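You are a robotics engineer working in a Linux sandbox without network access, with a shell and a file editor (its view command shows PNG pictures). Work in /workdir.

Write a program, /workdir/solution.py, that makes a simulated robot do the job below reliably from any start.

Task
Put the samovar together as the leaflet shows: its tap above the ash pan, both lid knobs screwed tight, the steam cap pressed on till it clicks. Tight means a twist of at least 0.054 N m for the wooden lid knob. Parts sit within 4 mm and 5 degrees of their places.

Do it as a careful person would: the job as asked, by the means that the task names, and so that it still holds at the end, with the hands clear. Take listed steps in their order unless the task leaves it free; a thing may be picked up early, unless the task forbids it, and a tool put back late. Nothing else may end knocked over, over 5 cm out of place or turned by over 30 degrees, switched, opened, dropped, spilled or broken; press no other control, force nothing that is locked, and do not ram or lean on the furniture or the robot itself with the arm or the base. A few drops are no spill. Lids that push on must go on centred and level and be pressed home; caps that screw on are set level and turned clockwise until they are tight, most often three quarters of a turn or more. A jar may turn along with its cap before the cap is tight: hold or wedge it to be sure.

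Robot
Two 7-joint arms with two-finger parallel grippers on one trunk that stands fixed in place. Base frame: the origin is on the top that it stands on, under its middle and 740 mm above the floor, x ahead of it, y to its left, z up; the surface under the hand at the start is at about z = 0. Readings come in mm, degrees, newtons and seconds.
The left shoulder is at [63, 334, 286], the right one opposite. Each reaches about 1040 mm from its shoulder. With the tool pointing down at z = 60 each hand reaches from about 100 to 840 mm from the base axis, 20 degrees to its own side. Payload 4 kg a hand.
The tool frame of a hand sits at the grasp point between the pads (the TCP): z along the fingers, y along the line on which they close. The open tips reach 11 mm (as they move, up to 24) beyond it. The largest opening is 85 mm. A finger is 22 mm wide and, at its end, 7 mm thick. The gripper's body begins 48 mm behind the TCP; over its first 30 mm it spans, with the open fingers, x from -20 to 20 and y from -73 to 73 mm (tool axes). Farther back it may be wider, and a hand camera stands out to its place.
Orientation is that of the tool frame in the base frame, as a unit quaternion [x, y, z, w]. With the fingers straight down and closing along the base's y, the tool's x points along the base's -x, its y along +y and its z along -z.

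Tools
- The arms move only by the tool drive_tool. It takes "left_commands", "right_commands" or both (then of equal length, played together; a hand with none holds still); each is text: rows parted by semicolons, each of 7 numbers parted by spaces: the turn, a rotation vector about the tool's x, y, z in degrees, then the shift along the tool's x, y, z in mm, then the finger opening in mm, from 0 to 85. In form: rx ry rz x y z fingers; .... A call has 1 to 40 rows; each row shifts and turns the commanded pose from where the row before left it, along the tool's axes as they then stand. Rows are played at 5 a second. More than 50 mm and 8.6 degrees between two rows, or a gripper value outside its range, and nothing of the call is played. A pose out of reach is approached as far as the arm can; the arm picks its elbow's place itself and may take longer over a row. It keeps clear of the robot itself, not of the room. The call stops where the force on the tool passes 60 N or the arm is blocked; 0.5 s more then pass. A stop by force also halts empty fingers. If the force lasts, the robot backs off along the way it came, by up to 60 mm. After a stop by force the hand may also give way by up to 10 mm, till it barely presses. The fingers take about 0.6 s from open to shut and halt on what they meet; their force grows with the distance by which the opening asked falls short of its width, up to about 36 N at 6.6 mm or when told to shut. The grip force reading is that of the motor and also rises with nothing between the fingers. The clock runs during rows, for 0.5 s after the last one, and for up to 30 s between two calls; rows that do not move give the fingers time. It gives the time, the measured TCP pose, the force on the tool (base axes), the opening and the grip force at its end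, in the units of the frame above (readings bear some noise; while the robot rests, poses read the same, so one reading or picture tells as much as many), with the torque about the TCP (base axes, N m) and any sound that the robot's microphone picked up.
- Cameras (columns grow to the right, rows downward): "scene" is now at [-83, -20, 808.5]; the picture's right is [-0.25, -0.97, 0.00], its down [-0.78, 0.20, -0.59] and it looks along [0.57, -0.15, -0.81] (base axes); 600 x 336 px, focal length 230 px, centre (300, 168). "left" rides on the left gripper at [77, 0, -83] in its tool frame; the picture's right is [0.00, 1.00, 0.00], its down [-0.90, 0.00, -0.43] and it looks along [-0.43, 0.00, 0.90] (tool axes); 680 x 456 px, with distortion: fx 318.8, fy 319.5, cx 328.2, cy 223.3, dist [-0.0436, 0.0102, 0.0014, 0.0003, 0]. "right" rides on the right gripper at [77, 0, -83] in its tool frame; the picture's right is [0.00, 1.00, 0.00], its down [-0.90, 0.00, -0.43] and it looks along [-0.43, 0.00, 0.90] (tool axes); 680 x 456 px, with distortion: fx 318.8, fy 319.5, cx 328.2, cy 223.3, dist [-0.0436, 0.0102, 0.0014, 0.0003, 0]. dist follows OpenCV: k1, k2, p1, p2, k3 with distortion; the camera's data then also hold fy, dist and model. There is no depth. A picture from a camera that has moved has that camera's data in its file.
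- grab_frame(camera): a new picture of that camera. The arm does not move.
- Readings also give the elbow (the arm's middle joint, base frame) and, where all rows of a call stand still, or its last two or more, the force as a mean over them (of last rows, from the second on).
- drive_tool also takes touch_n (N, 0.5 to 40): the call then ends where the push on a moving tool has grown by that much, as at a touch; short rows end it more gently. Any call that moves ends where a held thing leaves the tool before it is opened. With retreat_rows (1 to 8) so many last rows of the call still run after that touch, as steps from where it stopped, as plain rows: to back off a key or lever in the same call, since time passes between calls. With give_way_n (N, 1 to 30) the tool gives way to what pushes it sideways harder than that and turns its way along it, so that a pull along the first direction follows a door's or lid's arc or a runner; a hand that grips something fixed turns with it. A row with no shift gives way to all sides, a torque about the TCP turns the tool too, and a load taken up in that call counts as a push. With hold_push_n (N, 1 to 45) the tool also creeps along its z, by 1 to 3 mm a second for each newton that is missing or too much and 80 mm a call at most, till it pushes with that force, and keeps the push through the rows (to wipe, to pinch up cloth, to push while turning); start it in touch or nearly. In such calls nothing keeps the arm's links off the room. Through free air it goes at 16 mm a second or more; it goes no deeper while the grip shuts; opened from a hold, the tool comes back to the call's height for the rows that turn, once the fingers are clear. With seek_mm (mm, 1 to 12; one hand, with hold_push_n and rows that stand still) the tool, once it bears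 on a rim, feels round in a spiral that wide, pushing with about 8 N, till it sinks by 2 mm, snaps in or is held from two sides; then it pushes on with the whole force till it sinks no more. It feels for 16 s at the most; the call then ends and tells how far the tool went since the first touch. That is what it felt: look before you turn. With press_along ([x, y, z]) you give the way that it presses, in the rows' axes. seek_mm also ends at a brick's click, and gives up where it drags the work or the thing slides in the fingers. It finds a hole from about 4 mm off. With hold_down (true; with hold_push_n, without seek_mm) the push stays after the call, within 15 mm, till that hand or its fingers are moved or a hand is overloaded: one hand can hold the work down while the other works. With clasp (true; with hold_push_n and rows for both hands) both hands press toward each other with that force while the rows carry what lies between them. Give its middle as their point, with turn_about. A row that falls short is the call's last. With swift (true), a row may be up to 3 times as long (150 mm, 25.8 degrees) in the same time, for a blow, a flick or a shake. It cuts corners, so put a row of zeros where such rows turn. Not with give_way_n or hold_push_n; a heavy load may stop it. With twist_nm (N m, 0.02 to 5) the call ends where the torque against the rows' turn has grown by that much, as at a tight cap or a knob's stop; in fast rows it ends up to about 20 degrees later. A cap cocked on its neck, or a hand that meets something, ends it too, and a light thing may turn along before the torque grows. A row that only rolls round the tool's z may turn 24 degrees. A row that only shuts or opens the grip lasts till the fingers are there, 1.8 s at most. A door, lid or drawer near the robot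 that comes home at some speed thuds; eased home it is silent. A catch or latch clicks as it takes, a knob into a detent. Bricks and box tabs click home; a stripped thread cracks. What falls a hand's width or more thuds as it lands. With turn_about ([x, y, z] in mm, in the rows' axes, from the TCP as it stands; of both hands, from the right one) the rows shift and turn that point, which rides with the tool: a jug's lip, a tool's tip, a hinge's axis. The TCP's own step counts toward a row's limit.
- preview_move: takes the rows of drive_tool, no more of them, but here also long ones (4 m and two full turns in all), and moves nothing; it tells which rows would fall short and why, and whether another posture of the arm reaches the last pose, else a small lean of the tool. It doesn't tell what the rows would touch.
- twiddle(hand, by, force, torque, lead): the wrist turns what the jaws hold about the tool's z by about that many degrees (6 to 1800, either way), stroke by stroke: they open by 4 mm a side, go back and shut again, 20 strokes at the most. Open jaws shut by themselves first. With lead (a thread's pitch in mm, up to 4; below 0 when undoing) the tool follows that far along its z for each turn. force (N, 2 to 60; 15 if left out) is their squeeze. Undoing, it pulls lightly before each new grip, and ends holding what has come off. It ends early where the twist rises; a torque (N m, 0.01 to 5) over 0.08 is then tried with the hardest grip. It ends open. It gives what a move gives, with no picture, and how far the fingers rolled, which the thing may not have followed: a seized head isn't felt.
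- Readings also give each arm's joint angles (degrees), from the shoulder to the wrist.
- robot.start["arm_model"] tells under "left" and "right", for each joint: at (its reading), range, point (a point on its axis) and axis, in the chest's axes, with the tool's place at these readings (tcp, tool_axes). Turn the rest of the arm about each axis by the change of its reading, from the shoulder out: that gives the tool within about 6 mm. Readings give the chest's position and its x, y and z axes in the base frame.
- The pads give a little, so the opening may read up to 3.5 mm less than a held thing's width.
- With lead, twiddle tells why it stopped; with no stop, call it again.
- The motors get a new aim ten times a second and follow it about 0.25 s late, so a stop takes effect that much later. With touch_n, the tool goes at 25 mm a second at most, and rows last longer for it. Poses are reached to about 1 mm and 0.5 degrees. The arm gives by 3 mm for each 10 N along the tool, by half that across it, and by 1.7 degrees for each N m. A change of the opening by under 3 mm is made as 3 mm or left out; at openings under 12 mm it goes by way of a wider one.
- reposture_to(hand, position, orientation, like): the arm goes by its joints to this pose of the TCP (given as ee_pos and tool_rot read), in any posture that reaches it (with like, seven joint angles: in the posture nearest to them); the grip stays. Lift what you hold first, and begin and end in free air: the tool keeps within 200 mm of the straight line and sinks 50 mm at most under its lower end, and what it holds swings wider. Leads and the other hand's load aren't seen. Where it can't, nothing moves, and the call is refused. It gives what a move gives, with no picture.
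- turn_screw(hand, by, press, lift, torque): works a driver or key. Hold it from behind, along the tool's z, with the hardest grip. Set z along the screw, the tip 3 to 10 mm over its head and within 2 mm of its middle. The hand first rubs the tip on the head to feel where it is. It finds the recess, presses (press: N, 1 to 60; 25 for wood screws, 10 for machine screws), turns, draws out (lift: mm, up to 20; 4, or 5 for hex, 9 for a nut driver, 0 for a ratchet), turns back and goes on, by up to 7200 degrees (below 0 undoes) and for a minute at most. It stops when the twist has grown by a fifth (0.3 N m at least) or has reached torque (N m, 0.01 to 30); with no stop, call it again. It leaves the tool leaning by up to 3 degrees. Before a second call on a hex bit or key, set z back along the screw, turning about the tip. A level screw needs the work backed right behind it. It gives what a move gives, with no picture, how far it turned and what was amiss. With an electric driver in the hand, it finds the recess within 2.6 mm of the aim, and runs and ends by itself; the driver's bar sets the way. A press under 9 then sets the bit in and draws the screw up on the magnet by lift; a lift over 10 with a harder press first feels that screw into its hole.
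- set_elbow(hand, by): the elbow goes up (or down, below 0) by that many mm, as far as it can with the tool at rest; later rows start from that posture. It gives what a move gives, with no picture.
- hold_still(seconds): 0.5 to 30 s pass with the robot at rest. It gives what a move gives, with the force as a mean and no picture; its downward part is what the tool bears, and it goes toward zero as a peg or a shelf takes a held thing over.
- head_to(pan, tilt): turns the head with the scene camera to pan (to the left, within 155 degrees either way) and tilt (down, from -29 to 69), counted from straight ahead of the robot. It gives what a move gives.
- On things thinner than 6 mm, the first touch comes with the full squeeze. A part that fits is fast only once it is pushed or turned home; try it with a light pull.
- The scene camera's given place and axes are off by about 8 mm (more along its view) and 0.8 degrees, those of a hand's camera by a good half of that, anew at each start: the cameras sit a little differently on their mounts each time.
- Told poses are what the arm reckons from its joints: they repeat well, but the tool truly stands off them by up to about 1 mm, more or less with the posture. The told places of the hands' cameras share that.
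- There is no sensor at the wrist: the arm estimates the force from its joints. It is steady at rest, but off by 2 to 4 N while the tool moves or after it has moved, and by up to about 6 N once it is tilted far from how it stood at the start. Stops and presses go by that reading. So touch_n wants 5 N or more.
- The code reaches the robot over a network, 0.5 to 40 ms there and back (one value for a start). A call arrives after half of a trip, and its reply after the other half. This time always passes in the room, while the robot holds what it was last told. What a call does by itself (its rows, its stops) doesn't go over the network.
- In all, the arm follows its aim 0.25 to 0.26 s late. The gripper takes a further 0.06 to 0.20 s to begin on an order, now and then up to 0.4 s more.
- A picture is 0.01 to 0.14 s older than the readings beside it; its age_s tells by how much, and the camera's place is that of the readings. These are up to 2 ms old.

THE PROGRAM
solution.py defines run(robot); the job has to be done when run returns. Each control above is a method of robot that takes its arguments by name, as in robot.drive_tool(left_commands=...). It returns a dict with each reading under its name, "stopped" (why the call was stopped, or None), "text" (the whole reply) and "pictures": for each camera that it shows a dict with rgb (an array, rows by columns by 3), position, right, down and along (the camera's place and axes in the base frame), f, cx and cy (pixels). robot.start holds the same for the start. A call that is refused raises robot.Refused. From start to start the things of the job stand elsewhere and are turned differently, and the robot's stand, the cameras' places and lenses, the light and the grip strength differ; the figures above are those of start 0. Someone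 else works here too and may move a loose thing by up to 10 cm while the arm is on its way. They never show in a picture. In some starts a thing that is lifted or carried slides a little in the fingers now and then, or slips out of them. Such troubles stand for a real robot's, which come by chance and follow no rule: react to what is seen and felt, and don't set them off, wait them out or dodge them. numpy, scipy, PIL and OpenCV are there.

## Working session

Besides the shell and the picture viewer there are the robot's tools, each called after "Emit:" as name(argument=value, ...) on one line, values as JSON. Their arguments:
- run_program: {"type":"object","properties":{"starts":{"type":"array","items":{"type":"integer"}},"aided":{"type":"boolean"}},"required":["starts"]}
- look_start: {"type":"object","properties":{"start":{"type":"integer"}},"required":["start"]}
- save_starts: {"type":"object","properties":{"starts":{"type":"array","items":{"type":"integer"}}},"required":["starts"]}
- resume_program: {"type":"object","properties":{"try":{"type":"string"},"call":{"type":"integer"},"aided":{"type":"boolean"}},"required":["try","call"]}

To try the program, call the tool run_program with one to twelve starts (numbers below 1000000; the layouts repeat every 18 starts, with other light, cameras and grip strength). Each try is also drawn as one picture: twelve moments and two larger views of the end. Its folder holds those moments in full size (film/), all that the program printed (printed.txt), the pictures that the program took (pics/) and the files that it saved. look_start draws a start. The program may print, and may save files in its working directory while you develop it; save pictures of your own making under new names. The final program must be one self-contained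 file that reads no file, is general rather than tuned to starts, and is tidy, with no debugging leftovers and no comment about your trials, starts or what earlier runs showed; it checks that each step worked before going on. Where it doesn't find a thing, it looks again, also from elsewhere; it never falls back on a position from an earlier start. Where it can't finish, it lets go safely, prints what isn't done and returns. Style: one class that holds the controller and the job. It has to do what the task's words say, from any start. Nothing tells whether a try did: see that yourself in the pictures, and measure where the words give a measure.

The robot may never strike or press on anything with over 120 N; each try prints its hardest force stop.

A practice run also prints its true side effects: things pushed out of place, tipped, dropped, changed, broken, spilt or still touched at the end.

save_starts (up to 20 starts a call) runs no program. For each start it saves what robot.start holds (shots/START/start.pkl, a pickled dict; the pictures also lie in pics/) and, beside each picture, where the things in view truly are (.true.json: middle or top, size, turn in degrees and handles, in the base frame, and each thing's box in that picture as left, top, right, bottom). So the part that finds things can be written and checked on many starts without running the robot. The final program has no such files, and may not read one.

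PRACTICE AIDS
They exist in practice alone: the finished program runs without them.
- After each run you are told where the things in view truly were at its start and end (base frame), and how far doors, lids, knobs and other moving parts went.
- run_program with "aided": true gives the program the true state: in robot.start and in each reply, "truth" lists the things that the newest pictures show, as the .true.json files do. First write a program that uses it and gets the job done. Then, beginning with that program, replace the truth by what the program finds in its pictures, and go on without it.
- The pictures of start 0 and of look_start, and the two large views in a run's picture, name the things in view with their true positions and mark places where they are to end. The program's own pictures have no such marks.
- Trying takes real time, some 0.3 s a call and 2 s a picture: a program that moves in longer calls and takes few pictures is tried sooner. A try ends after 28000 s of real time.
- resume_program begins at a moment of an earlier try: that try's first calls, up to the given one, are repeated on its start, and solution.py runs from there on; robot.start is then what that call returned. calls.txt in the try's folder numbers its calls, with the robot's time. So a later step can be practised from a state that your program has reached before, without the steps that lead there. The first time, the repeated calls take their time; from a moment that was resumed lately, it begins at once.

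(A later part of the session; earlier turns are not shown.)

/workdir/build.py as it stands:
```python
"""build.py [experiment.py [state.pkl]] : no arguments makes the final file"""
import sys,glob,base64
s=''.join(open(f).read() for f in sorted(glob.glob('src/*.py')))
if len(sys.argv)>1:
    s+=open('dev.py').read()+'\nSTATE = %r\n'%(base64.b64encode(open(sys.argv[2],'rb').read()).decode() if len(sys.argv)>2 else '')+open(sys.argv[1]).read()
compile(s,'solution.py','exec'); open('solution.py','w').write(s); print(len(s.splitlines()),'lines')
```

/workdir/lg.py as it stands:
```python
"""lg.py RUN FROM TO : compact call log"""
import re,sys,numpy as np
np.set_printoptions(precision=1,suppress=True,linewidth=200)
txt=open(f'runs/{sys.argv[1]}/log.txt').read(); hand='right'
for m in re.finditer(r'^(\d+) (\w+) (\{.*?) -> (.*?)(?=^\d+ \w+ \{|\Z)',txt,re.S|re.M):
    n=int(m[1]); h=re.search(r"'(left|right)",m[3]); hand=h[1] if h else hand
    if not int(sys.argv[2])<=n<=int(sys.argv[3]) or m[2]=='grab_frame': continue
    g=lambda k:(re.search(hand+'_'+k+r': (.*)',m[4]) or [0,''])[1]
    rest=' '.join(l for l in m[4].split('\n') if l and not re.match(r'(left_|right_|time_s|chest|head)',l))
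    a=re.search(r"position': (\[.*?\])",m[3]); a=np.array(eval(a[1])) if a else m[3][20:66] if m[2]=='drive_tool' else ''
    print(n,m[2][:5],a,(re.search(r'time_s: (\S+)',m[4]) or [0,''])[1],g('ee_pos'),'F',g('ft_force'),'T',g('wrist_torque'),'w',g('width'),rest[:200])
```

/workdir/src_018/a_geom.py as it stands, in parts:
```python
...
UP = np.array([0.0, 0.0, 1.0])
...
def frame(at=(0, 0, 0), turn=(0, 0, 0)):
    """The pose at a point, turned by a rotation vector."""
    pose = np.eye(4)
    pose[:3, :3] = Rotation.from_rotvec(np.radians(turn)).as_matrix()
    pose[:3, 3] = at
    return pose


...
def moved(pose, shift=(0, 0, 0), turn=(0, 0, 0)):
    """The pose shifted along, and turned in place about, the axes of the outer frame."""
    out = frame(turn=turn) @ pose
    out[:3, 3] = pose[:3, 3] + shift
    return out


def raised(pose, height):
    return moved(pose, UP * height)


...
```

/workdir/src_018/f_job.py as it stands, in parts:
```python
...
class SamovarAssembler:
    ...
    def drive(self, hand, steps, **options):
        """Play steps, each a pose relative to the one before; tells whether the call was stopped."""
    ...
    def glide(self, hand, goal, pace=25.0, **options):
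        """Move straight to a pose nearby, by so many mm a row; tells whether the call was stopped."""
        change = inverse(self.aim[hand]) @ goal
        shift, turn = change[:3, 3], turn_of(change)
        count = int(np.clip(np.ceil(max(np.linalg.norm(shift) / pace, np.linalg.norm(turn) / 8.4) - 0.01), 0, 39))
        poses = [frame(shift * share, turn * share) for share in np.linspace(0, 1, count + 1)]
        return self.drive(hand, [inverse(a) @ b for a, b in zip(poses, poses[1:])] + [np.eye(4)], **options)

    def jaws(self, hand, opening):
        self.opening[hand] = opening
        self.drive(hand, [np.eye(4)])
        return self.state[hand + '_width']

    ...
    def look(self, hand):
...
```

View /workdir/pics/a.png

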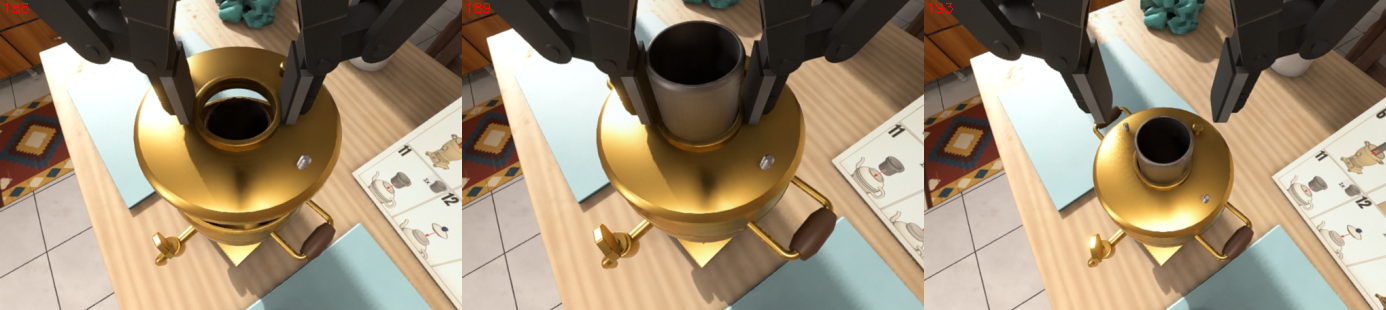

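```bash
cd /workdir; grep -h -o "EVENT twiddle.*" runs/018*/lines.txt | grep -o "rolled: [0-9.]*" | paste - - | tr '\n' ';'; grep -h screwed runs/018*/lines.txt | cut -d' ' -f3- | sort | uniq -c; python lg.py 018_start132 240 249 | cut -c1-330; python lg.py 018_start132 273 281 | cut -c1-420; grep -A1 -E "^(111|112|113) " runs/018_start142/log.txt | grep -o "^1.*->" | cut -c1-300; sed -n '108,114p' runs/018_start142/calls.txt | cut -c1-200
```

```text
rolled: 63.0	rolled: 2.0;rolled: 63.0	rolled: 2.0;rolled: 63.0	rolled: 2.0;rolled: 63.0	rolled: 2.0;rolled: 63.0	rolled: 2.0;rolled: 63.0	rolled: 2.0;rolled: 63.0	rolled: 2.0;rolled: 63.0	rolled: 2.0;rolled: 63.0	rolled: 2.0;rolled: 63.0	rolled: 2.0;rolled: 63.0	rolled: 3.0;rolled: 63.0	rolled: 2.0;rolled: 2.0	rolled: 2.0;rolled: 63.0	rolled: 2.0;rolled: 2.0	rolled: 2.0;rolled: 63.0	rolled: 2.0;     14 screwed 17 strokes
      2 screwed 18 strokes
241 drive -0.000 -0.000 0.000 -0.730 0.814 2.504 0.000;0 356.0 [479.7, -198.6, 247.5] F [1.1, -0.4, -0.9] T [-0.01, 0.34, 0.11] w 19.5 right joints allow a turn about the tool's z of: [130.0, -340.0]
242 drive -0.000 -0.000 0.000 0.006 0.000 1.390 0.000;-0 358.7 [479.1, -199.0, 238.6] F [0.9, -0.2, 1.3] T [-0.11, 0.32, 0.04] w 19.5 right joints allow a turn about the tool's z of: [130.0, -340.0] stopped in row 11 (right hand): the force on the tool changed by as much as was asked; the commanded pose now lies on the row's lin
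244 drive 0.000 0.000 0.000 0.000 0.000 0.000 28.800'} 359.7 [479.0, -199.0, 238.3] F [0.6, 0.0, 0.6] T [-0.25, 0.19, 0.04] w 28.5 right joints allow a turn about the tool's z of: [130.0, -340.0]
245 drive 0.000 -0.000 -7.500 -0.000 0.000 0.000 28.800; 361.7 [479.5, -199.0, 238.4] F [0.8, -0.9, 0.3] T [0.05, 0.38, 0.19] w 28.5 right joints allow a turn about the tool's z of: [130.0, -290.0]
246 twidd  369.1 [479.7, -199.0, 237.9] F [-0.8, 0.8, -1.4] T [-0.25, -0.02, -0.16] w 29.6 fingers rolled: 90.0 strokes: 2
247 drive -0.017 -0.005 -8.158 -0.053 0.047 -0.045 28.80 372.1 [479.3, -198.5, 237.9] F [-0.5, 1.1, 0.1] T [-0.21, -0.02, -0.11] w 29.6 right joints allow a turn about the tool's z of: [130.0, -290.0]
248 twidd  379.6 [479.2, -198.7, 237.7] F [0.3, 0.1, 0.4] T [-0.17, 0.06, -0.02] w 29.2 fingers rolled: 90.0 strokes: 2
249 drive -0.002 0.002 -8.204 -0.059 -0.005 -0.045 28.80 382.5 [479.9, -197.5, 237.7] F [0.3, 0.8, 0.6] T [-0.21, 0.26, -0.09] w 29.6 right joints allow a turn about the tool's z of: [180.0, -290.0]
273 drive 0.005 -0.013 -8.172 -0.041 0.003 0.027 28.800; 506.2 [479.6, -198.1, 236.1] F [0.3, 0.3, -1.8] T [-0.18, 0.13, -0.12] w 29.2 right joints allow a turn about the tool's z of: [180.0, -290.0]
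274 twidd  513.9 [479.2, -198.4, 236.0] F [0.1, 0.6, -0.3] T [-0.13, -0.04, -0.08] w 29.2 fingers rolled: 90.0 strokes: 2
275 drive -0.006 -0.009 -8.172 -0.038 -0.022 0.036 28.80 516.9 [479.2, -198.3, 235.5] F [1.6, -0.9, 0.5] T [0.04, 0.32, -0.03] w 29.2 right joints allow a turn about the tool's z of: [180.0, -290.0]
276 twidd  531.0 [477.7, -197.9, 235.4] F [0.4, 0.8, -1.2] T [-0.27, 0.11, -0.08] w 29.2 fingers rolled: 63.0 strokes: 3 stopped: the twist at the wrist rose to the torque asked for
277 drive -0.017 -0.005 -8.297 -0.091 -0.155 0.000 28.80 533.9 [479.4, -198.6, 235.1] F [0.3, 0.1, -0.6] T [-0.15, 0.09, 0.06] w 29.2 right joints allow a turn about the tool's z of: [180.0, -290.0]
278 twidd  544.8 [478.8, -200.3, 235.5] F [0.1, 0.2, -0.8] T [-0.12, 0.08, -0.08] w 29.2 fingers rolled: 2.0 strokes: 2 stopped: the twist at the wrist rose to the torque asked for
279 drive 0.000 0.004 8.397 -0.148 -0.423 -0.018 28.800; 546.5 [480.0, -197.7, 235.5] F [0.3, 0.5, -0.4] T [-0.22, 0.17, -0.16] w 29.2 right joints allow a turn about the tool's z of: [130.0, -340.0]
280 drive 0.000 -0.000 0.000 0.000 0.000 -7.500 28.800;0 548.0 [479.7, -197.8, 266.0] F [0.9, 0.1, -0.4] T [-0.1, 0.15, -0.19] w 29.2 right joints allow a turn about the tool's z of: [130.0, -330.0]
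281 drive 0.000 -0.000 0.000 -0.054 -0.002 -12.939 28.80 549.2 [479.9, -197.8, 291.7] F [0.5, 1.3, -1.1] T [-0.3, 0.24, -0.22] w 29.2 right joints allow a turn about the tool's z of: [130.0, -330.0]
111 drive_tool {'right_commands': '0.000 0.000 0.000 0.000 0.000 0.000 25.000'} ->
112 drive_tool {'right_commands': '0.000 -0.000 -0.000 -0.000 0.000 -7.500 25.000;0.000 -0.000 -0.000 -0.000 -0.000 -7.500 25.000;0.000 -0.000 -0.000 -0.000 -0.000 -7.500 25.000;0.000 -0.000 -0.000 -0.000 -0.000 -7.500 25.000;0.000 0.000 0.000 0.000 0.000 0.000 25.000'} ->
113 drive_tool {'right_commands': '-0.000 -0.000 -0.000 -0.039 -1.492 -10.324 25.000;-0.000 -0.000 -0.000 -0.039 -1.492 -10.324 25.000;-0.000 -0.000 -0.000 -0.039 -1.492 -10.324 25.000;0.000 0.000 0.000 0.000 0.000 0.000 25.000'} ->
108 183.6 s drive_tool
109 186.9 s drive_tool
110 186.9 s grab_frame
111 188.1 s drive_tool
112 189.6 s drive_tool
113 190.9 s drive_tool
114 190.9 s grab_frame
```

```bash
cd /workdir; cat > x8.py <<'EOF'
def tr(d, tag, names):
    d.look('right'); s = d.state
    print(tag, np.array(s['right_ee_pos']), 'w', s['right_width'], 'F', s['right_ft_force'], 'T', s['right_wrist_torque'], [(t['name'][-4:], *[int(v) for v in t['centre']], int(t['yaw']), t['tilt']) for t in d.robot.truth if t['name'] in names])
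def experiment(d):
    h = 'right'; B = ('samovar foot', 'samovar boiler')
    d.opening[h] = 0; tr(d, 'start', B)
    d.jaws(h, 25); tr(d, 'open', B)
    for k in range(4):
        d.drive(h, [frame(-7.5 * UP)]); tr(d, 'back', B)
    for k in range(3):
        d.glide(h, raised(d.aim[h], 10.4)); tr(d, 'up', B)
EOF
python build.py x8.py
```

```text
1828 lines
```

Emit:
resume_program(try="018_start142", call=110, aided=true)

```text
start 142: the program ran to its end; ended at 195 s after 17 calls; force stops 0; side effects: none; picture: runs/019_start142/film.png
truly, at the start (base frame, mm): samovar foot middle [514.0, -176.0, 42.0], turned 109.0 degrees; fire grate middle [618.0, -460.0, 22.0], turned 92.0 degrees; samovar boiler middle [457.0, -439.0, 71.0], turned 92.0 degrees; flue pipe middle [402.0, -578.0, 83.0], turned 92.0 degrees; boiler lid middle [433.0, 20.0, 19.0], turned 89.0 degrees; teapot crown middle [563.0, -8.0, 29.0], turned 89.0 degrees; porcelain teapot middle [512.0, 173.0, 41.0], turned 179.0 degrees; tea strainer middle [636.0, 150.0, 29.0], turned 89.0 degrees; teapot lid middle [391.0, 176.0, 23.0], turned 89.0 degrees; ash pan middle [614.0, -355.0, 21.0], turned 92.0 degrees; tap plug middle [499.0, -578.0, 35.0], turned 92.0 degrees; wooden lid knob middle [637.0, -35.0, 21.0], turned 89.0 degrees; wooden lid knob middle [638.0, 20.0, 21.0], turned 89.0 degrees; steam cap middle [640.0, 75.0, 17.0], turned 89.0 degrees; boiler board middle [511.0, -463.0, 11.0], turned 92.0 degrees; teapot board middle [515.0, 93.0, 4.0], turned 89.0 degrees
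truly, at the end (base frame, mm): samovar foot middle [513.0, -176.0, 42.0], turned 109.0 degrees; fire grate middle [513.0, -176.0, 76.0], turned 110.0 degrees; samovar boiler middle [539.0, -166.0, 135.0], turned 111.0 degrees; boiler lid middle [433.0, 20.0, 19.0], turned 89.0 degrees; teapot crown middle [563.0, -8.0, 29.0], turned 89.0 degrees; porcelain teapot middle [512.0, 173.0, 41.0], turned 179.0 degrees; tea strainer middle [636.0, 150.0, 29.0], turned 89.0 degrees; teapot lid middle [391.0, 176.0, 23.0], turned 89.0 degrees; ash pan middle [532.0, -170.0, 33.0], turned 109.0 degrees; wooden lid knob middle [637.0, -35.0, 21.0], turned 89.0 degrees; wooden lid knob middle [638.0, 20.0, 21.0], turned 89.0 degrees; steam cap middle [640.0, 75.0, 17.0], turned 89.0 degrees; teapot board middle [515.0, 93.0, 4.0], turned 89.0 degrees; boiler board middle [511.0, -463.0, 11.0], turned 92.0 degrees; samovar leaflet middle [238.0, 151.0, 133.0], turned 90.0 degrees
start [ 537.1 -122.2  190.6] w 4.1 F [-2.0, 1.0, -3.9] T [0.16, -0.29, 0.0] [('foot', 513, -176, 42, 109, 0), ('iler', 538, -166, 135, 111, 0)]
open [ 537.3 -121.8  191. ] w 24.7 F [-0.8, 1.9, 0.7] T [-0.15, -0.07, -0.03] [('foot', 513, -176, 42, 109, 0), ('iler', 539, -166, 135, 111, 0)]
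back [ 536.2 -122.9  197.7] w 24.7 F [-0.7, 2.5, -0.2] T [-0.3, -0.15, -0.07] [('foot', 513, -176, 42, 109, 0), ('iler', 539, -166, 135, 111, 0)]
back [ 536.  -123.9  205.9] w 24.7 F [-0.2, 1.8, -0.2] T [-0.18, -0.04, -0.04] [('foot', 513, -176, 42, 109, 0), ('iler', 539, -166, 135, 111, 0)]
back [ 536.1 -125.   212.7] w 24.7 F [0.4, 1.1, -0.1] T [-0.01, 0.03, -0.08] [('foot', 513, -176, 42, 109, 0), ('iler', 539, -166, 135, 111, 0)]
back [ 535.1 -125.8  220.2] w 24.7 F [-0.7, 2.2, 1.2] T [-0.21, -0.11, -0.03] [('foot', 513, -176, 42, 109, 0), ('iler', 539, -166, 135, 111, 0)]
up [ 534.8 -125.9  231.2] w 24.7 F [-0.6, 2.5, 0.4] T [-0.15, -0.04, -0.04] [('foot', 513, -176, 42, 109, 0), ('iler', 539, -166, 135, 111, 0)]
up [ 535.1 -125.9  240.9] w 24.7 F [-1.1, 2.8, 0.6] T [-0.25, -0.07, 0.01] [('foot', 513, -176, 42, 109, 0), ('iler', 539, -166, 135, 111, 0)]
up [ 535.2 -125.7  251.3] w 24.7 F [-0.6, 1.4, 0.4] T [0.0, -0.09, 0.04] [('foot', 513, -176, 42, 109, 0), ('iler', 539, -166, 135, 111, 0)]
```

```bash
cd /workdir; cat > x8.py <<'EOF'
def tr(d, tag, names):
    d.look('right'); s = d.state
    print(tag, np.array(s['right_ee_pos']), 'w', s['right_width'], 'F', s['right_ft_force'], 'T', s['right_wrist_torque'], [(t['name'][-4:], *[int(v) for v in t['centre']], int(t['yaw']), t['tilt']) for t in d.robot.truth if t['name'] in names])
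def experiment(d):
    h = 'right'; B = ('samovar foot', 'samovar boiler')
    d.opening[h] = 0
    d.jaws(h, 25); print(d.state['right_ee_pos'], d.state['right_width'], d.state['time_s'])
    d.glide(h, d.aim[h] @ frame(-30 * UP), 8); tr(d, 'back', B)
    d.glide(h, raised(d.aim[h], 31.3), 15); tr(d, 'up', B)
EOF
python build.py x8.py; head -12 runs/019_start142/calls.txt;  tail -3 runs/019_start142/calls.txt; python lg.py 018_start142 111 113 | cut -c1-140
```

```text
1826 lines
1 2.0 s drive_tool
2 6.0 s drive_tool
3 11.1 s reposture_to
4 11.8 s drive_tool
5 13.5 s reposture_to
6 14.2 s drive_tool
7 14.2 s grab_frame
8 17.2 s drive_tool
9 17.2 s grab_frame
10 20.2 s drive_tool
11 20.2 s grab_frame
12 23.1 s drive_tool
125 193.8 s grab_frame
126 194.7 s drive_tool
127 194.7 s grab_frame
111 drive 0.000 0.000 0.000 0.000 0.000 0.000 25.000'} 188.1 [537.1, -122.1, 191.2] F [-0.7, 0.2, 1.1] T [-0.07, -0.07, 0.13] w 25.2 right j
112 drive 0.000 -0.000 -0.000 -0.000 0.000 -7.500 25.000 189.6 [535.2, -125.5, 221.6] F [-1.1, 2.7, 1.6] T [-0.44, -0.18, -0.09] w 25.2 righ
113 drive -0.000 -0.000 -0.000 -0.039 -1.492 -10.324 25. 190.9 [534.7, -126.0, 251.9] F [0.2, 1.1, 0.1] T [-0.05, 0.07, -0.17] w 24.7 right 
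```

Emit:
resume_program(try="018_start142", call=110, aided=true)

```text
start 142: the program ran to its end; ended at 192 s after 5 calls; force stops 0; side effects: none; picture: runs/020_start142/film.png
truly, at the start (base frame, mm): samovar foot middle [514.0, -176.0, 42.0], turned 109.0 degrees; fire grate middle [618.0, -460.0, 22.0], turned 92.0 degrees; samovar boiler middle [457.0, -439.0, 71.0], turned 92.0 degrees; flue pipe middle [402.0, -578.0, 83.0], turned 92.0 degrees; boiler lid middle [433.0, 20.0, 19.0], turned 89.0 degrees; teapot crown middle [563.0, -8.0, 29.0], turned 89.0 degrees; porcelain teapot middle [512.0, 173.0, 41.0], turned 179.0 degrees; tea strainer middle [636.0, 150.0, 29.0], turned 89.0 degrees; teapot lid middle [391.0, 176.0, 23.0], turned 89.0 degrees; ash pan middle [614.0, -355.0, 21.0], turned 92.0 degrees; tap plug middle [499.0, -578.0, 35.0], turned 92.0 degrees; wooden lid knob middle [637.0, -35.0, 21.0], turned 89.0 degrees; wooden lid knob middle [638.0, 20.0, 21.0], turned 89.0 degrees; steam cap middle [640.0, 75.0, 17.0], turned 89.0 degrees; boiler board middle [511.0, -463.0, 11.0], turned 92.0 degrees; teapot board middle [515.0, 93.0, 4.0], turned 89.0 degrees
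truly, at the end (base frame, mm): samovar foot middle [510.0, -194.0, 42.0], turned 114.0 degrees; fire grate middle [509.0, -194.0, 76.0], turned 111.0 degrees; samovar boiler middle [536.0, -185.0, 135.0], turned 108.0 degrees; boiler lid middle [433.0, 20.0, 19.0], turned 89.0 degrees; teapot crown middle [563.0, -8.0, 29.0], turned 89.0 degrees; porcelain teapot middle [512.0, 173.0, 41.0], turned 179.0 degrees; tea strainer middle [636.0, 150.0, 29.0], turned 89.0 degrees; teapot lid middle [391.0, 176.0, 23.0], turned 89.0 degrees; ash pan middle [530.0, -185.0, 33.0], turned 114.0 degrees; wooden lid knob middle [637.0, -35.0, 21.0], turned 89.0 degrees; wooden lid knob middle [638.0, 20.0, 21.0], turned 89.0 degrees; steam cap middle [640.0, 75.0, 17.0], turned 89.0 degrees; teapot board middle [515.0, 93.0, 4.0], turned 89.0 degrees; boiler board middle [511.0, -463.0, 11.0], turned 92.0 degrees; samovar leaflet middle [238.0, 151.0, 133.0], turned 90.0 degrees
[537.2, -122.6, 190.9] 25.2 188.5
back [ 535.3 -125.8  222.2] w 25.2 F [-0.5, 0.3, 3.2] T [-0.24, 0.01, -0.06] [('foot', 510, -194, 42, 114, 0), ('iler', 537, -183, 135, 108, 2)]
up [ 535.2 -125.9  251.3] w 24.7 F [-0.6, 1.3, 0.0] T [-0.03, -0.04, -0.09] [('foot', 510, -194, 42, 114, 0), ('iler', 536, -185, 135, 108, 0)]
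```

```bash
cd /workdir; ls runs/019_start142/pics | head -30; python - <<'EOF'
import cv2,glob,numpy as np
fs=sorted(glob.glob('runs/019_start142/pics/*right.png'))[-9:-5]+sorted(glob.glob('runs/020_start142/pics/*right.png'))[-2:]
print(fs)
ims=[cv2.resize(cv2.imread(f)[::-1,::-1][0:260,200:500],None,fx=1.5,fy=1.5,interpolation=cv2.INTER_CUBIC) for f in fs]
cv2.imwrite('pics/a.png',np.vstack([np.hstack(ims[:3]),np.hstack(ims[3:])]))
EOF
```

```text
132_right.json
132_right.png
133_right.json
133_right.png
135_right.json
135_right.png
137_right.json
137_right.png
140_right.json
140_right.png
142_right.json
142_right.png
144_right.json
144_right.png
146_right.json
146_right.png
148_right.json
148_right.png
150_right.json
150_right.png
['runs/019_start142/pics/133_right.png', 'runs/019_start142/pics/135_right.png', 'runs/019_start142/pics/137_right.png', 'runs/019_start142/pics/140_right.png', 'runs/020_start142/pics/136_right.png', 'runs/020_start142/pics/138_right.png']
```

View /workdir/pics/a.png

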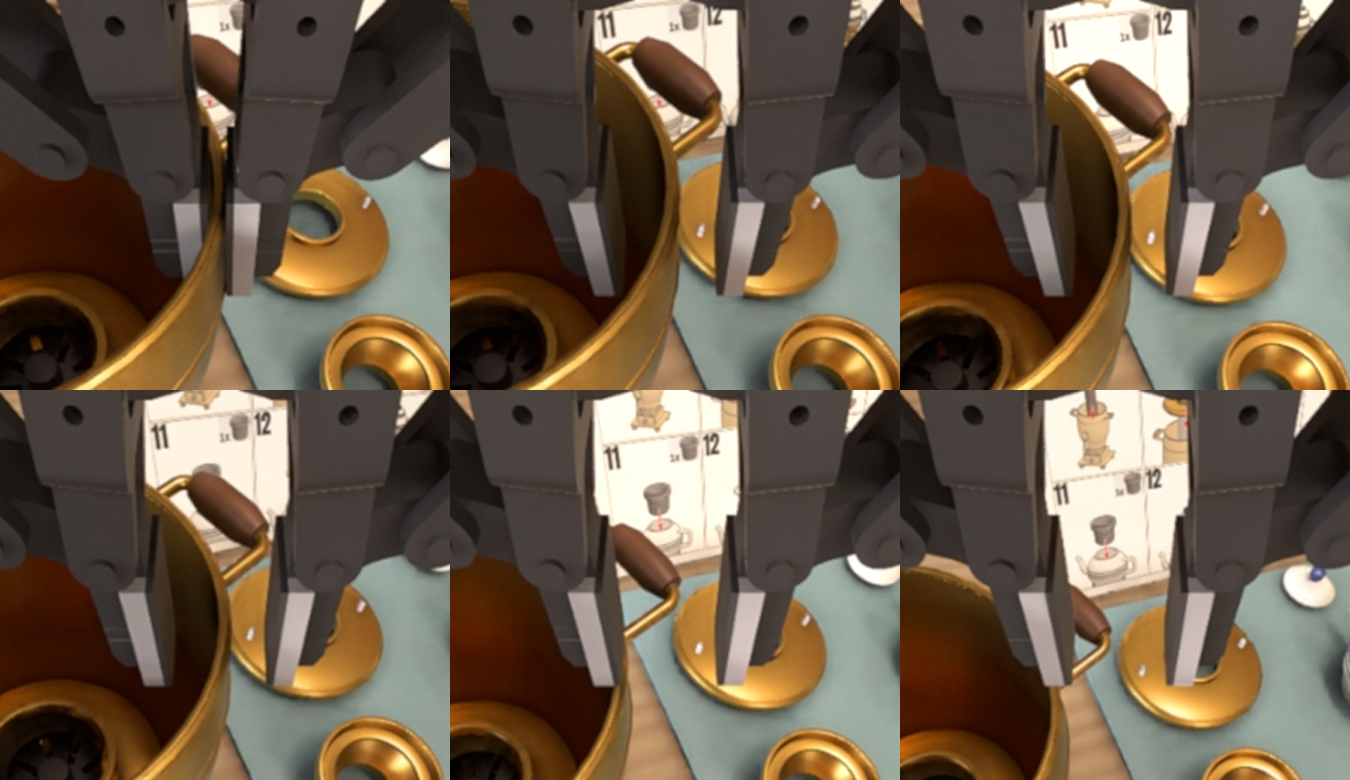

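```bash
cd /workdir; grep -c ADOPT runs/018*/lines.txt | tr '\n' ' '; cat > x8.py <<'EOF'
def tr(d, tag, names):
    d.look('right'); s = d.state
    print(tag, np.array(s['right_ee_pos']), 'w', s['right_width'], 'F', s['right_ft_force'], [(t['name'][-4:], *[int(v) for v in t['centre']], int(t['yaw']), t['tilt']) for t in d.robot.truth if t['name'] in names])
def experiment(d):
    h = 'right'; B = ('samovar foot', 'samovar boiler')
    d.opening[h] = 0
    d.jaws(h, 45); d.state = d.robot.hold_still(seconds=2); tr(d, 'open', B)
    d.glide(h, d.aim[h] @ frame(-30 * UP), 8); tr(d, 'back', B)
    d.glide(h, raised(d.aim[h], 31.3), 15); tr(d, 'up', B)
    d.glide(h, raised(d.aim[h], 80), 25); tr(d, 'up', B)
    d.glide(h, moved(d.aim[h], (0, -200, 0)), 25); tr(d, 'away', B)
EOF
python build.py x8.py
```

```text
runs/018_start132/lines.txt:0 runs/018_start133/lines.txt:1 runs/018_start134/lines.txt:0 runs/018_start135/lines.txt:0 runs/018_start136/lines.txt:2 runs/018_start137/lines.txt:2 runs/018_start138/lines.txt:0 runs/018_start139/lines.txt:1 runs/018_start140/lines.txt:0 runs/018_start141/lines.txt:1 runs/018_start142/lines.txt:0 runs/018_start149/lines.txt:3 1828 lines
```

Emit:
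resume_program(try="018_start142", call=110, aided=true)

```text
start 142: the program ran to its end; ended at 198 s after 11 calls; force stops 0; side effects: none; picture: runs/021_start142/film.png
truly, at the start (base frame, mm): samovar foot middle [514.0, -176.0, 42.0], turned 109.0 degrees; fire grate middle [618.0, -460.0, 22.0], turned 92.0 degrees; samovar boiler middle [457.0, -439.0, 71.0], turned 92.0 degrees; flue pipe middle [402.0, -578.0, 83.0], turned 92.0 degrees; boiler lid middle [433.0, 20.0, 19.0], turned 89.0 degrees; teapot crown middle [563.0, -8.0, 29.0], turned 89.0 degrees; porcelain teapot middle [512.0, 173.0, 41.0], turned 179.0 degrees; tea strainer middle [636.0, 150.0, 29.0], turned 89.0 degrees; teapot lid middle [391.0, 176.0, 23.0], turned 89.0 degrees; ash pan middle [614.0, -355.0, 21.0], turned 92.0 degrees; tap plug middle [499.0, -578.0, 35.0], turned 92.0 degrees; wooden lid knob middle [637.0, -35.0, 21.0], turned 89.0 degrees; wooden lid knob middle [638.0, 20.0, 21.0], turned 89.0 degrees; steam cap middle [640.0, 75.0, 17.0], turned 89.0 degrees; boiler board middle [511.0, -463.0, 11.0], turned 92.0 degrees; teapot board middle [515.0, 93.0, 4.0], turned 89.0 degrees
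truly, at the end (base frame, mm): samovar foot middle [513.0, -197.0, 42.0], turned 113.0 degrees; fire grate middle [513.0, -197.0, 76.0], turned 110.0 degrees; samovar boiler middle [539.0, -189.0, 135.0], turned 107.0 degrees; flue pipe middle [402.0, -578.0, 83.0], turned 92.0 degrees; boiler lid middle [433.0, 20.0, 19.0], turned 89.0 degrees; teapot crown middle [563.0, -8.0, 29.0], turned 89.0 degrees; porcelain teapot middle [512.0, 173.0, 41.0], turned 179.0 degrees; tea strainer middle [636.0, 150.0, 29.0], turned 89.0 degrees; teapot lid middle [391.0, 176.0, 23.0], turned 89.0 degrees; ash pan middle [534.0, -188.0, 33.0], turned 112.0 degrees; tap plug middle [499.0, -578.0, 35.0], turned 92.0 degrees; wooden lid knob middle [637.0, -35.0, 21.0], turned 89.0 degrees; wooden lid knob middle [638.0, 20.0, 21.0], turned 89.0 degrees; steam cap middle [640.0, 75.0, 17.0], turned 89.0 degrees; boiler board middle [511.0, -463.0, 11.0], turned 92.0 degrees
open [ 537.1 -122.   190.8] w 44.9 F [-0.6, 1.8, 1.1] [('foot', 513, -197, 42, 113, 0), ('iler', 539, -189, 135, 106, 0)]
back [ 535.2 -125.6  220.3] w 44.9 F [-1.9, 2.2, -0.2] [('foot', 513, -197, 42, 113, 0), ('iler', 539, -189, 135, 107, 0)]
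up [ 534.8 -126.3  252.3] w 44.9 F [-0.9, 1.8, 0.5] [('foot', 513, -197, 42, 113, 0), ('iler', 539, -189, 135, 107, 0)]
up [ 535.1 -125.9  331.7] w 44.9 F [-1.8, 2.3, 0.6] [('foot', 513, -197, 42, 113, 0), ('iler', 539, -189, 135, 107, 0)]
away [ 534.3 -326.5  332.3] w 44.9 F [-1.3, 1.6, 1.2] [('foot', 513, -197, 42, 113, 0), ('iler', 539, -189, 135, 107, 0)]
```

```bash
cd /workdir; python lg.py 021_start142 1 3 | cut -c1-200; grep -B1 -A22 "^1 drive" runs/021_start142/log.txt | grep -v left_ | cut -c1-200; cat > x8.py <<'EOF'
def tr(d, tag, names):
    d.look('right'); s = d.state
    print(tag, s['time_s'], np.array(s['right_ee_pos']), 'w', s['right_width'], 'F', s['right_ft_force'], [(t['name'][-4:], *[int(v) for v in t['centre']], int(t['yaw']), t['tilt']) for t in d.robot.truth if t['name'] in names])
def experiment(d):
    h = 'right'; B = ('samovar foot', 'samovar boiler')
    d.opening[h] = 0
    d.jaws(h, 45); tr(d, 'open', B)
    for t in (.5, .5, .5, .5, 3):
        d.state = d.robot.hold_still(seconds=t); tr(d, 'hold', B)
EOF
python build.py x8.py
```

```text
1 drive 0.000 0.000 0.000 0.000 0.000 0.000 45.000'} 188.4 [537.2, -121.9, 190.9] F [-0.6, 1.6, 0.8] T [-0.19, 0.01, -0.04] w 44.9 right joints allow a turn about the tool's z of: [170.0, -270.0]
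2 hold_  190.9 [537.1, -122.0, 190.8] F [-0.6, 1.8, 1.1] T [-0.25, -0.02, -0.03] w 44.9 
1 drive_tool {'right_commands': '0.000 0.000 0.000 0.000 0.000 0.000 45.000'} -> time_s: 188.4
right_ee_pos: [537.2, -121.9, 190.9]
right_tool_rot: [0.975, -0.209, 0.014, -0.07]
right_ft_force: [-0.6, 1.6, 0.8]
right_mean force: [-1.26, 1.3, -0.19]
right_wrist_torque: [-0.19, 0.01, -0.04]
right_width: 44.9
right_grip_force: 0.0
right_joint angles: [18.6, 30.6, -2.0, 88.2, -6.0, 55.7, -41.3]
right_elbow: [264.0, -267.0, 648.0]
right joints allow a turn about the tool's z of: [170.0, -270.0]
chest position: [-0.0, -0.0, 285.9]
chest axes: [[1.0, 0.0, 0.0], [0.0, 1.0, 0.0], [0.0, 0.0, 1.0]]
head pan, tilt: [-31.4, 48.5]
1826 lines
```

Emit:
resume_program(try="018_start142", call=110, aided=true)

```text
start 142: the program ran to its end; ended at 197 s after 12 calls; force stops 0; side effects: none; picture: runs/022_start142/film.png
truly, at the start (base frame, mm): samovar foot middle [514.0, -176.0, 42.0], turned 109.0 degrees; fire grate middle [618.0, -460.0, 22.0], turned 92.0 degrees; samovar boiler middle [457.0, -439.0, 71.0], turned 92.0 degrees; flue pipe middle [402.0, -578.0, 83.0], turned 92.0 degrees; boiler lid middle [433.0, 20.0, 19.0], turned 89.0 degrees; teapot crown middle [563.0, -8.0, 29.0], turned 89.0 degrees; porcelain teapot middle [512.0, 173.0, 41.0], turned 179.0 degrees; tea strainer middle [636.0, 150.0, 29.0], turned 89.0 degrees; teapot lid middle [391.0, 176.0, 23.0], turned 89.0 degrees; ash pan middle [614.0, -355.0, 21.0], turned 92.0 degrees; tap plug middle [499.0, -578.0, 35.0], turned 92.0 degrees; wooden lid knob middle [637.0, -35.0, 21.0], turned 89.0 degrees; wooden lid knob middle [638.0, 20.0, 21.0], turned 89.0 degrees; steam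 cap middle [640.0, 75.0, 17.0], turned 89.0 degrees; boiler board middle [511.0, -463.0, 11.0], turned 92.0 degrees; teapot board middle [515.0, 93.0, 4.0], turned 89.0 degrees
truly, at the end (base frame, mm): samovar foot middle [513.0, -176.0, 42.0], turned 109.0 degrees; fire grate middle [513.0, -176.0, 76.0], turned 110.0 degrees; samovar boiler middle [538.0, -166.0, 135.0], turned 111.0 degrees; boiler lid middle [433.0, 20.0, 19.0], turned 89.0 degrees; teapot crown middle [563.0, -8.0, 29.0], turned 89.0 degrees; porcelain teapot middle [512.0, 173.0, 41.0], turned 179.0 degrees; tea strainer middle [636.0, 150.0, 29.0], turned 89.0 degrees; teapot lid middle [391.0, 176.0, 23.0], turned 89.0 degrees; ash pan middle [532.0, -170.0, 33.0], turned 109.0 degrees; wooden lid knob middle [637.0, -35.0, 21.0], turned 89.0 degrees; wooden lid knob middle [638.0, 20.0, 21.0], turned 89.0 degrees; steam cap middle [640.0, 75.0, 17.0], turned 89.0 degrees; teapot board middle [515.0, 93.0, 4.0], turned 89.0 degrees; boiler board middle [511.0, -463.0, 11.0], turned 92.0 degrees; samovar leaflet middle [238.0, 151.0, 133.0], turned 90.0 degrees
open 188.7 [ 537.2 -121.8  191.1] w 44.9 F [-1.3, 1.9, 0.2] [('foot', 513, -176, 42, 109, 0), ('iler', 538, -166, 135, 111, 0)]
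hold 190.0 [ 537.2 -121.8  191.1] w 44.9 F [-1.3, 1.9, 0.1] [('foot', 513, -176, 42, 109, 0), ('iler', 538, -166, 135, 111, 0)]
hold 191.0 [ 537.2 -121.8  191.1] w 44.9 F [-1.4, 1.8, 0.2] [('foot', 513, -176, 42, 109, 0), ('iler', 538, -166, 135, 111, 0)]
hold 192.0 [ 537.2 -121.8  191.1] w 44.9 F [-1.3, 1.9, 0.2] [('foot', 513, -176, 42, 109, 0), ('iler', 538, -166, 135, 111, 0)]
hold 193.1 [ 537.2 -121.8  191.1] w 44.9 F [-1.3, 1.8, 0.2] [('foot', 513, -176, 42, 109, 0), ('iler', 538, -166, 135, 111, 0)]
hold 196.6 [ 537.2 -121.8  191.1] w 44.9 F [-1.3, 1.8, 0.2] [('foot', 513, -176, 42, 109, 0), ('iler', 538, -166, 135, 111, 0)]
```

```bash
cd /workdir; cat > x8.py <<'EOF'
def tr(d, tag, names):
    d.look('right'); s = d.state
    line = [(t['name'][-4:], *[int(v) for v in t['centre']], int(t['yaw']), t['tilt']) for t in d.robot.truth if t['name'] in names]
    if line != getattr(d, 'line', 0): print(tag, s['time_s'], np.array(s['right_ee_pos']), 'w', s['right_width'], 'F', s['right_ft_force'], line)
    d.line = line
def experiment(d):
    h = 'right'; B = ('samovar foot', 'samovar boiler')
    for k in range(8):
        d.jaws(h, 45); tr(d, 'open%d' % k, B)
        d.state = d.robot.hold_still(seconds=1); tr(d, 'hold%d' % k, B)
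        d.jaws(h, 0); tr(d, 'shut%d' % k, B)
        d.glide(h, raised(d.aim[h], 5), 2.5); tr(d, 'up%d' % k, B)
        d.glide(h, raised(d.aim[h], -9), 1.5, touch_n=5); tr(d, 'down%d' % k, B)
EOF
python build.py x8.py
```

```text
1830 lines
```

Emit:
resume_program(try="018_start142", call=110, aided=true)

```text
start 142: the program ran to its end; ended at 242 s after 80 calls; force stops 1, the hardest at 60 N; side effects: hw sam boiler is still touched; picture: runs/023_start142/film.png
truly, at the start (base frame, mm): samovar foot middle [514.0, -176.0, 42.0], turned 109.0 degrees; fire grate middle [618.0, -460.0, 22.0], turned 92.0 degrees; samovar boiler middle [457.0, -439.0, 71.0], turned 92.0 degrees; flue pipe middle [402.0, -578.0, 83.0], turned 92.0 degrees; boiler lid middle [433.0, 20.0, 19.0], turned 89.0 degrees; teapot crown middle [563.0, -8.0, 29.0], turned 89.0 degrees; porcelain teapot middle [512.0, 173.0, 41.0], turned 179.0 degrees; tea strainer middle [636.0, 150.0, 29.0], turned 89.0 degrees; teapot lid middle [391.0, 176.0, 23.0], turned 89.0 degrees; ash pan middle [614.0, -355.0, 21.0], turned 92.0 degrees; tap plug middle [499.0, -578.0, 35.0], turned 92.0 degrees; wooden lid knob middle [637.0, -35.0, 21.0], turned 89.0 degrees; wooden lid knob middle [638.0, 20.0, 21.0], turned 89.0 degrees; steam cap middle [640.0, 75.0, 17.0], turned 89.0 degrees; boiler board middle [511.0, -463.0, 11.0], turned 92.0 degrees; teapot board middle [515.0, 93.0, 4.0], turned 89.0 degrees
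truly, at the end (base frame, mm): samovar foot middle [509.0, -183.0, 42.0], turned 107.0 degrees; fire grate middle [508.0, -183.0, 76.0], turned 115.0 degrees; samovar boiler middle [536.0, -172.0, 135.0], turned 110.0 degrees; boiler lid middle [433.0, 20.0, 19.0], turned 89.0 degrees; teapot crown middle [563.0, -8.0, 29.0], turned 89.0 degrees; porcelain teapot middle [512.0, 173.0, 41.0], turned 179.0 degrees; tea strainer middle [636.0, 150.0, 29.0], turned 89.0 degrees; teapot lid middle [391.0, 176.0, 23.0], turned 89.0 degrees; ash pan middle [529.0, -177.0, 33.0], turned 108.0 degrees; wooden lid knob middle [637.0, -35.0, 21.0], turned 89.0 degrees; wooden lid knob middle [638.0, 20.0, 21.0], turned 89.0 degrees; steam cap middle [640.0, 75.0, 17.0], turned 89.0 degrees; teapot board middle [515.0, 93.0, 4.0], turned 89.0 degrees; boiler board middle [511.0, -463.0, 11.0], turned 92.0 degrees; samovar leaflet middle [238.0, 151.0, 133.0], turned 90.0 degrees
 508, -183, 42, 107, 0), ('iler', 535, -174, 135, 107, 0)]
shut3 210.9 [ 535.5 -126.4  194.3] w 4.1 F [-1.6, -1.7, -0.1] [('foot', 508, -183, 42, 107, 0), ('iler', 536, -173, 135, 108, 2)]
up3 212.1 [ 535.2 -126.6  196.5] w 4.1 F [-1.0, -2.6, -6.8] [('foot', 508, -183, 42, 107, 0), ('iler', 536, -173, 137, 108, 1)]
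down3 214.1 [ 536.  -125.6  194. ] w 4.1 F [-0.7, 0.4, 0.0] [('foot', 508, -183, 42, 107, 0), ('iler', 536, -172, 135, 108, 2)]
open4 215.2 [ 536.1 -125.6  194. ] w 44.9 F [0.3, 2.2, 0.6] [('foot', 508, -183, 42, 107, 0), ('iler', 535, -174, 135, 108, 0)]
shut4 217.9 [ 535.6 -126.2  193.2] w 4.1 F [-2.3, -1.1, 1.3] [('foot', 508, -183, 42, 107, 0), ('iler', 536, -172, 135, 108, 2)]
up4 219.0 [ 534.9 -126.9  195.6] w 4.1 F [-3.0, -0.2, -4.9] [('foot', 508, -183, 42, 107, 0), ('iler', 536, -173, 137, 108, 1)]
down4 221.0 [ 536.3 -125.4  192.6] w 4.1 F [-2.1, -0.1, 5.0] [('foot', 508, -183, 42, 107, 0), ('iler', 536, -172, 135, 108, 2)]
open5 222.1 [ 536.2 -125.2  189.8] w 44.9 F [-0.4, 2.1, 0.3] [('foot', 508, -183, 42, 107, 0), ('iler', 535, -174, 135, 108, 0)]
shut5 224.8 [ 535.8 -126.3  189.2] w 4.1 F [-1.4, 0.0, 0.6] [('foot', 509, -183, 42, 107, 0), ('iler', 536, -172, 135, 109, 2)]
up5 225.9 [ 535.3 -126.3  191.9] w 4.1 F [-0.1, -1.5, -6.5] [('foot', 509, -183, 42, 107, 0), ('iler', 536, -172, 137, 109, 1)]
down5 228.0 [ 536.  -125.3  188.8] w 4.1 F [-1.7, 0.4, 0.5] [('foot', 509, -183, 42, 107, 0), ('iler', 536, -172, 135, 109, 2)]
open6 229.2 [ 536.  -125.3  188.8] w 44.9 F [-1.2, 1.0, 1.0] [('foot', 509, -183, 42, 107, 0), ('iler', 535, -173, 135, 109, 0)]
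shut6 231.8 [ 535.6 -126.1  188.4] w 4.1 F [-1.4, -0.3, 1.3] [('foot', 509, -183, 42, 107, 0), ('iler', 536, -172, 135, 109, 1)]
up6 233.0 [ 535.5 -126.4  190.6] w 4.1 F [-1.0, -1.4, -6.2] [('foot', 509, -183, 42, 107, 0), ('iler', 536, -172, 137, 109, 1)]
down6 234.9 [ 536.3 -125.   188. ] w 4.1 F [-1.7, 0.6, 3.0] [('foot', 509, -183, 42, 107, 0), ('iler', 536, -171, 135, 109, 2)]
open7 236.0 [ 535.9 -125.6  184.9] w 44.9 F [-0.2, 0.7, 0.1] [('foot', 509, -183, 42, 107, 0), ('iler', 535, -173, 135, 109, 0)]
shut7 238.7 [ 535.5 -126.   184.4] w 4.1 F [-1.4, -0.7, 0.0] [('foot', 509, -183, 42, 107, 0), ('iler', 536, -172, 135, 110, 1)]
up7 239.8 [ 535.5 -126.   186.1] w 4.1 F [-1.4, -0.7, -4.8] [('foot', 509, -183, 42, 107, 0), ('iler', 536, -172, 136, 110, 1)]
down7 241.7 [ 535.3 -125.8  184.5] w 4.1 F [-2.7, 0.2, 0.3] [('foot', 509, -183, 42, 107, 0), ('iler', 536, -172, 135, 110, 1)]
```

```bash
cd /workdir; head -16 runs/023_start142/printed.txt | cut -c1-170; grep -n -o "^[0-9]* drive\|stopped.*\|heard.*" runs/023_start142/log.txt | grep -B1 -v drive | grep -v "changed by as much" | head -12 | cut -c1-250
```

```text
open0 188.5 [ 537.3 -121.8  191.3] w 44.9 F [-1.4, 1.9, 0.2] [('foot', 513, -176, 42, 109, 0), ('iler', 538, -166, 135, 111, 0)]
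shut0 191.4 [ 537.3 -121.8  192.2] w 4.1 F [0.7, 2.1, 1.8] [('foot', 508, -183, 42, 107, 0), ('iler', 538, -169, 145, 109, 2)]
up0 192.7 [ 537. -123.  194.] w 4.1 F [-1.5, 0.1, -3.9] [('foot', 508, -183, 42, 107, 0), ('iler', 538, -169, 146, 109, 0)]
down0 194.3 [ 537.4 -121.1  193. ] w 4.1 F [-0.6, 2.6, -0.8] [('foot', 508, -183, 42, 107, 0), ('iler', 538, -168, 145, 109, 1)]
open1 195.4 [ 536.8 -121.7  193.1] w 44.9 F [-0.5, 2.4, -0.8] [('foot', 508, -183, 42, 107, 0), ('iler', 541, -163, 136, 110, 9)]
shut1 198.1 [ 536.6 -123.4  195.2] w 4.3 F [-3.3, -1.5, 5.8] [('foot', 508, -183, 42, 107, 0), ('iler', 537, -172, 135, 106, 4)]
up1 199.2 [ 536.1 -125.4  195.9] w 3.6 F [-2.4, -3.7, -1.5] [('foot', 508, -183, 42, 107, 0), ('iler', 537, -173, 135, 106, 3)]
down1 200.4 [ 536.  -126.1  196. ] w 3.6 F [-1.7, 0.5, 1.3] [('foot', 508, -183, 42, 107, 0), ('iler', 537, -173, 135, 106, 2)]
open2 201.5 [ 536.5 -125.2  196. ] w 44.9 F [0.2, 1.2, 0.5] [('foot', 508, -183, 42, 107, 0), ('iler', 534, -175, 135, 106, 0)]
shut2 204.2 [ 535.9 -126.2  195.1] w 3.6 F [-2.1, -0.6, 1.4] [('foot', 508, -183, 42, 107, 0), ('iler', 536, -172, 135, 108, 2)]
up2 205.3 [ 535.3 -126.8  197. ] w 3.6 F [-1.5, -2.1, -4.9] [('foot', 508, -183, 42, 107, 0), ('iler', 536, -173, 136, 108, 1)]
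down2 207.4 [ 536.  -125.6  195. ] w 3.6 F [-1.2, 0.0, 0.5] [('foot', 508, -183, 42, 107, 0), ('iler', 536, -172, 135, 107, 2)]
open3 208.3 [ 536.1 -125.6  195. ] w 44.9 F [0.5, 1.1, 0.1] [('foot', 508, -183, 42, 107, 0), ('iler', 535, -174, 135, 107, 0)]
shut3 210.9 [ 535.5 -126.4  194.3] w 4.1 F [-1.6, -1.7, -0.1] [('foot', 508, -183, 42, 107, 0), ('iler', 536, -173, 135, 108, 2)]
up3 212.1 [ 535.2 -126.6  196.5] w 4.1 F [-1.0, -2.6, -6.8] [('foot', 508, -183, 42, 107, 0), ('iler', 536, -173, 137, 108, 1)]
down3 214.1 [ 536.  -125.6  194. ] w 4.1 F [-0.7, 0.4, 0.0] [('foot', 508, -183, 42, 107, 0), ('iler', 536, -172, 135, 108, 2)]
48:5 drive
72:stopped in row 1 (right hand): the force on the tool passed its limit at 60 N (the readings are from after the stop); the commanded pose is now the measured one
--
97:9 drive
--
218:19 drive
--
339:29 drive
--
460:39 drive
--
701:59 drive
```

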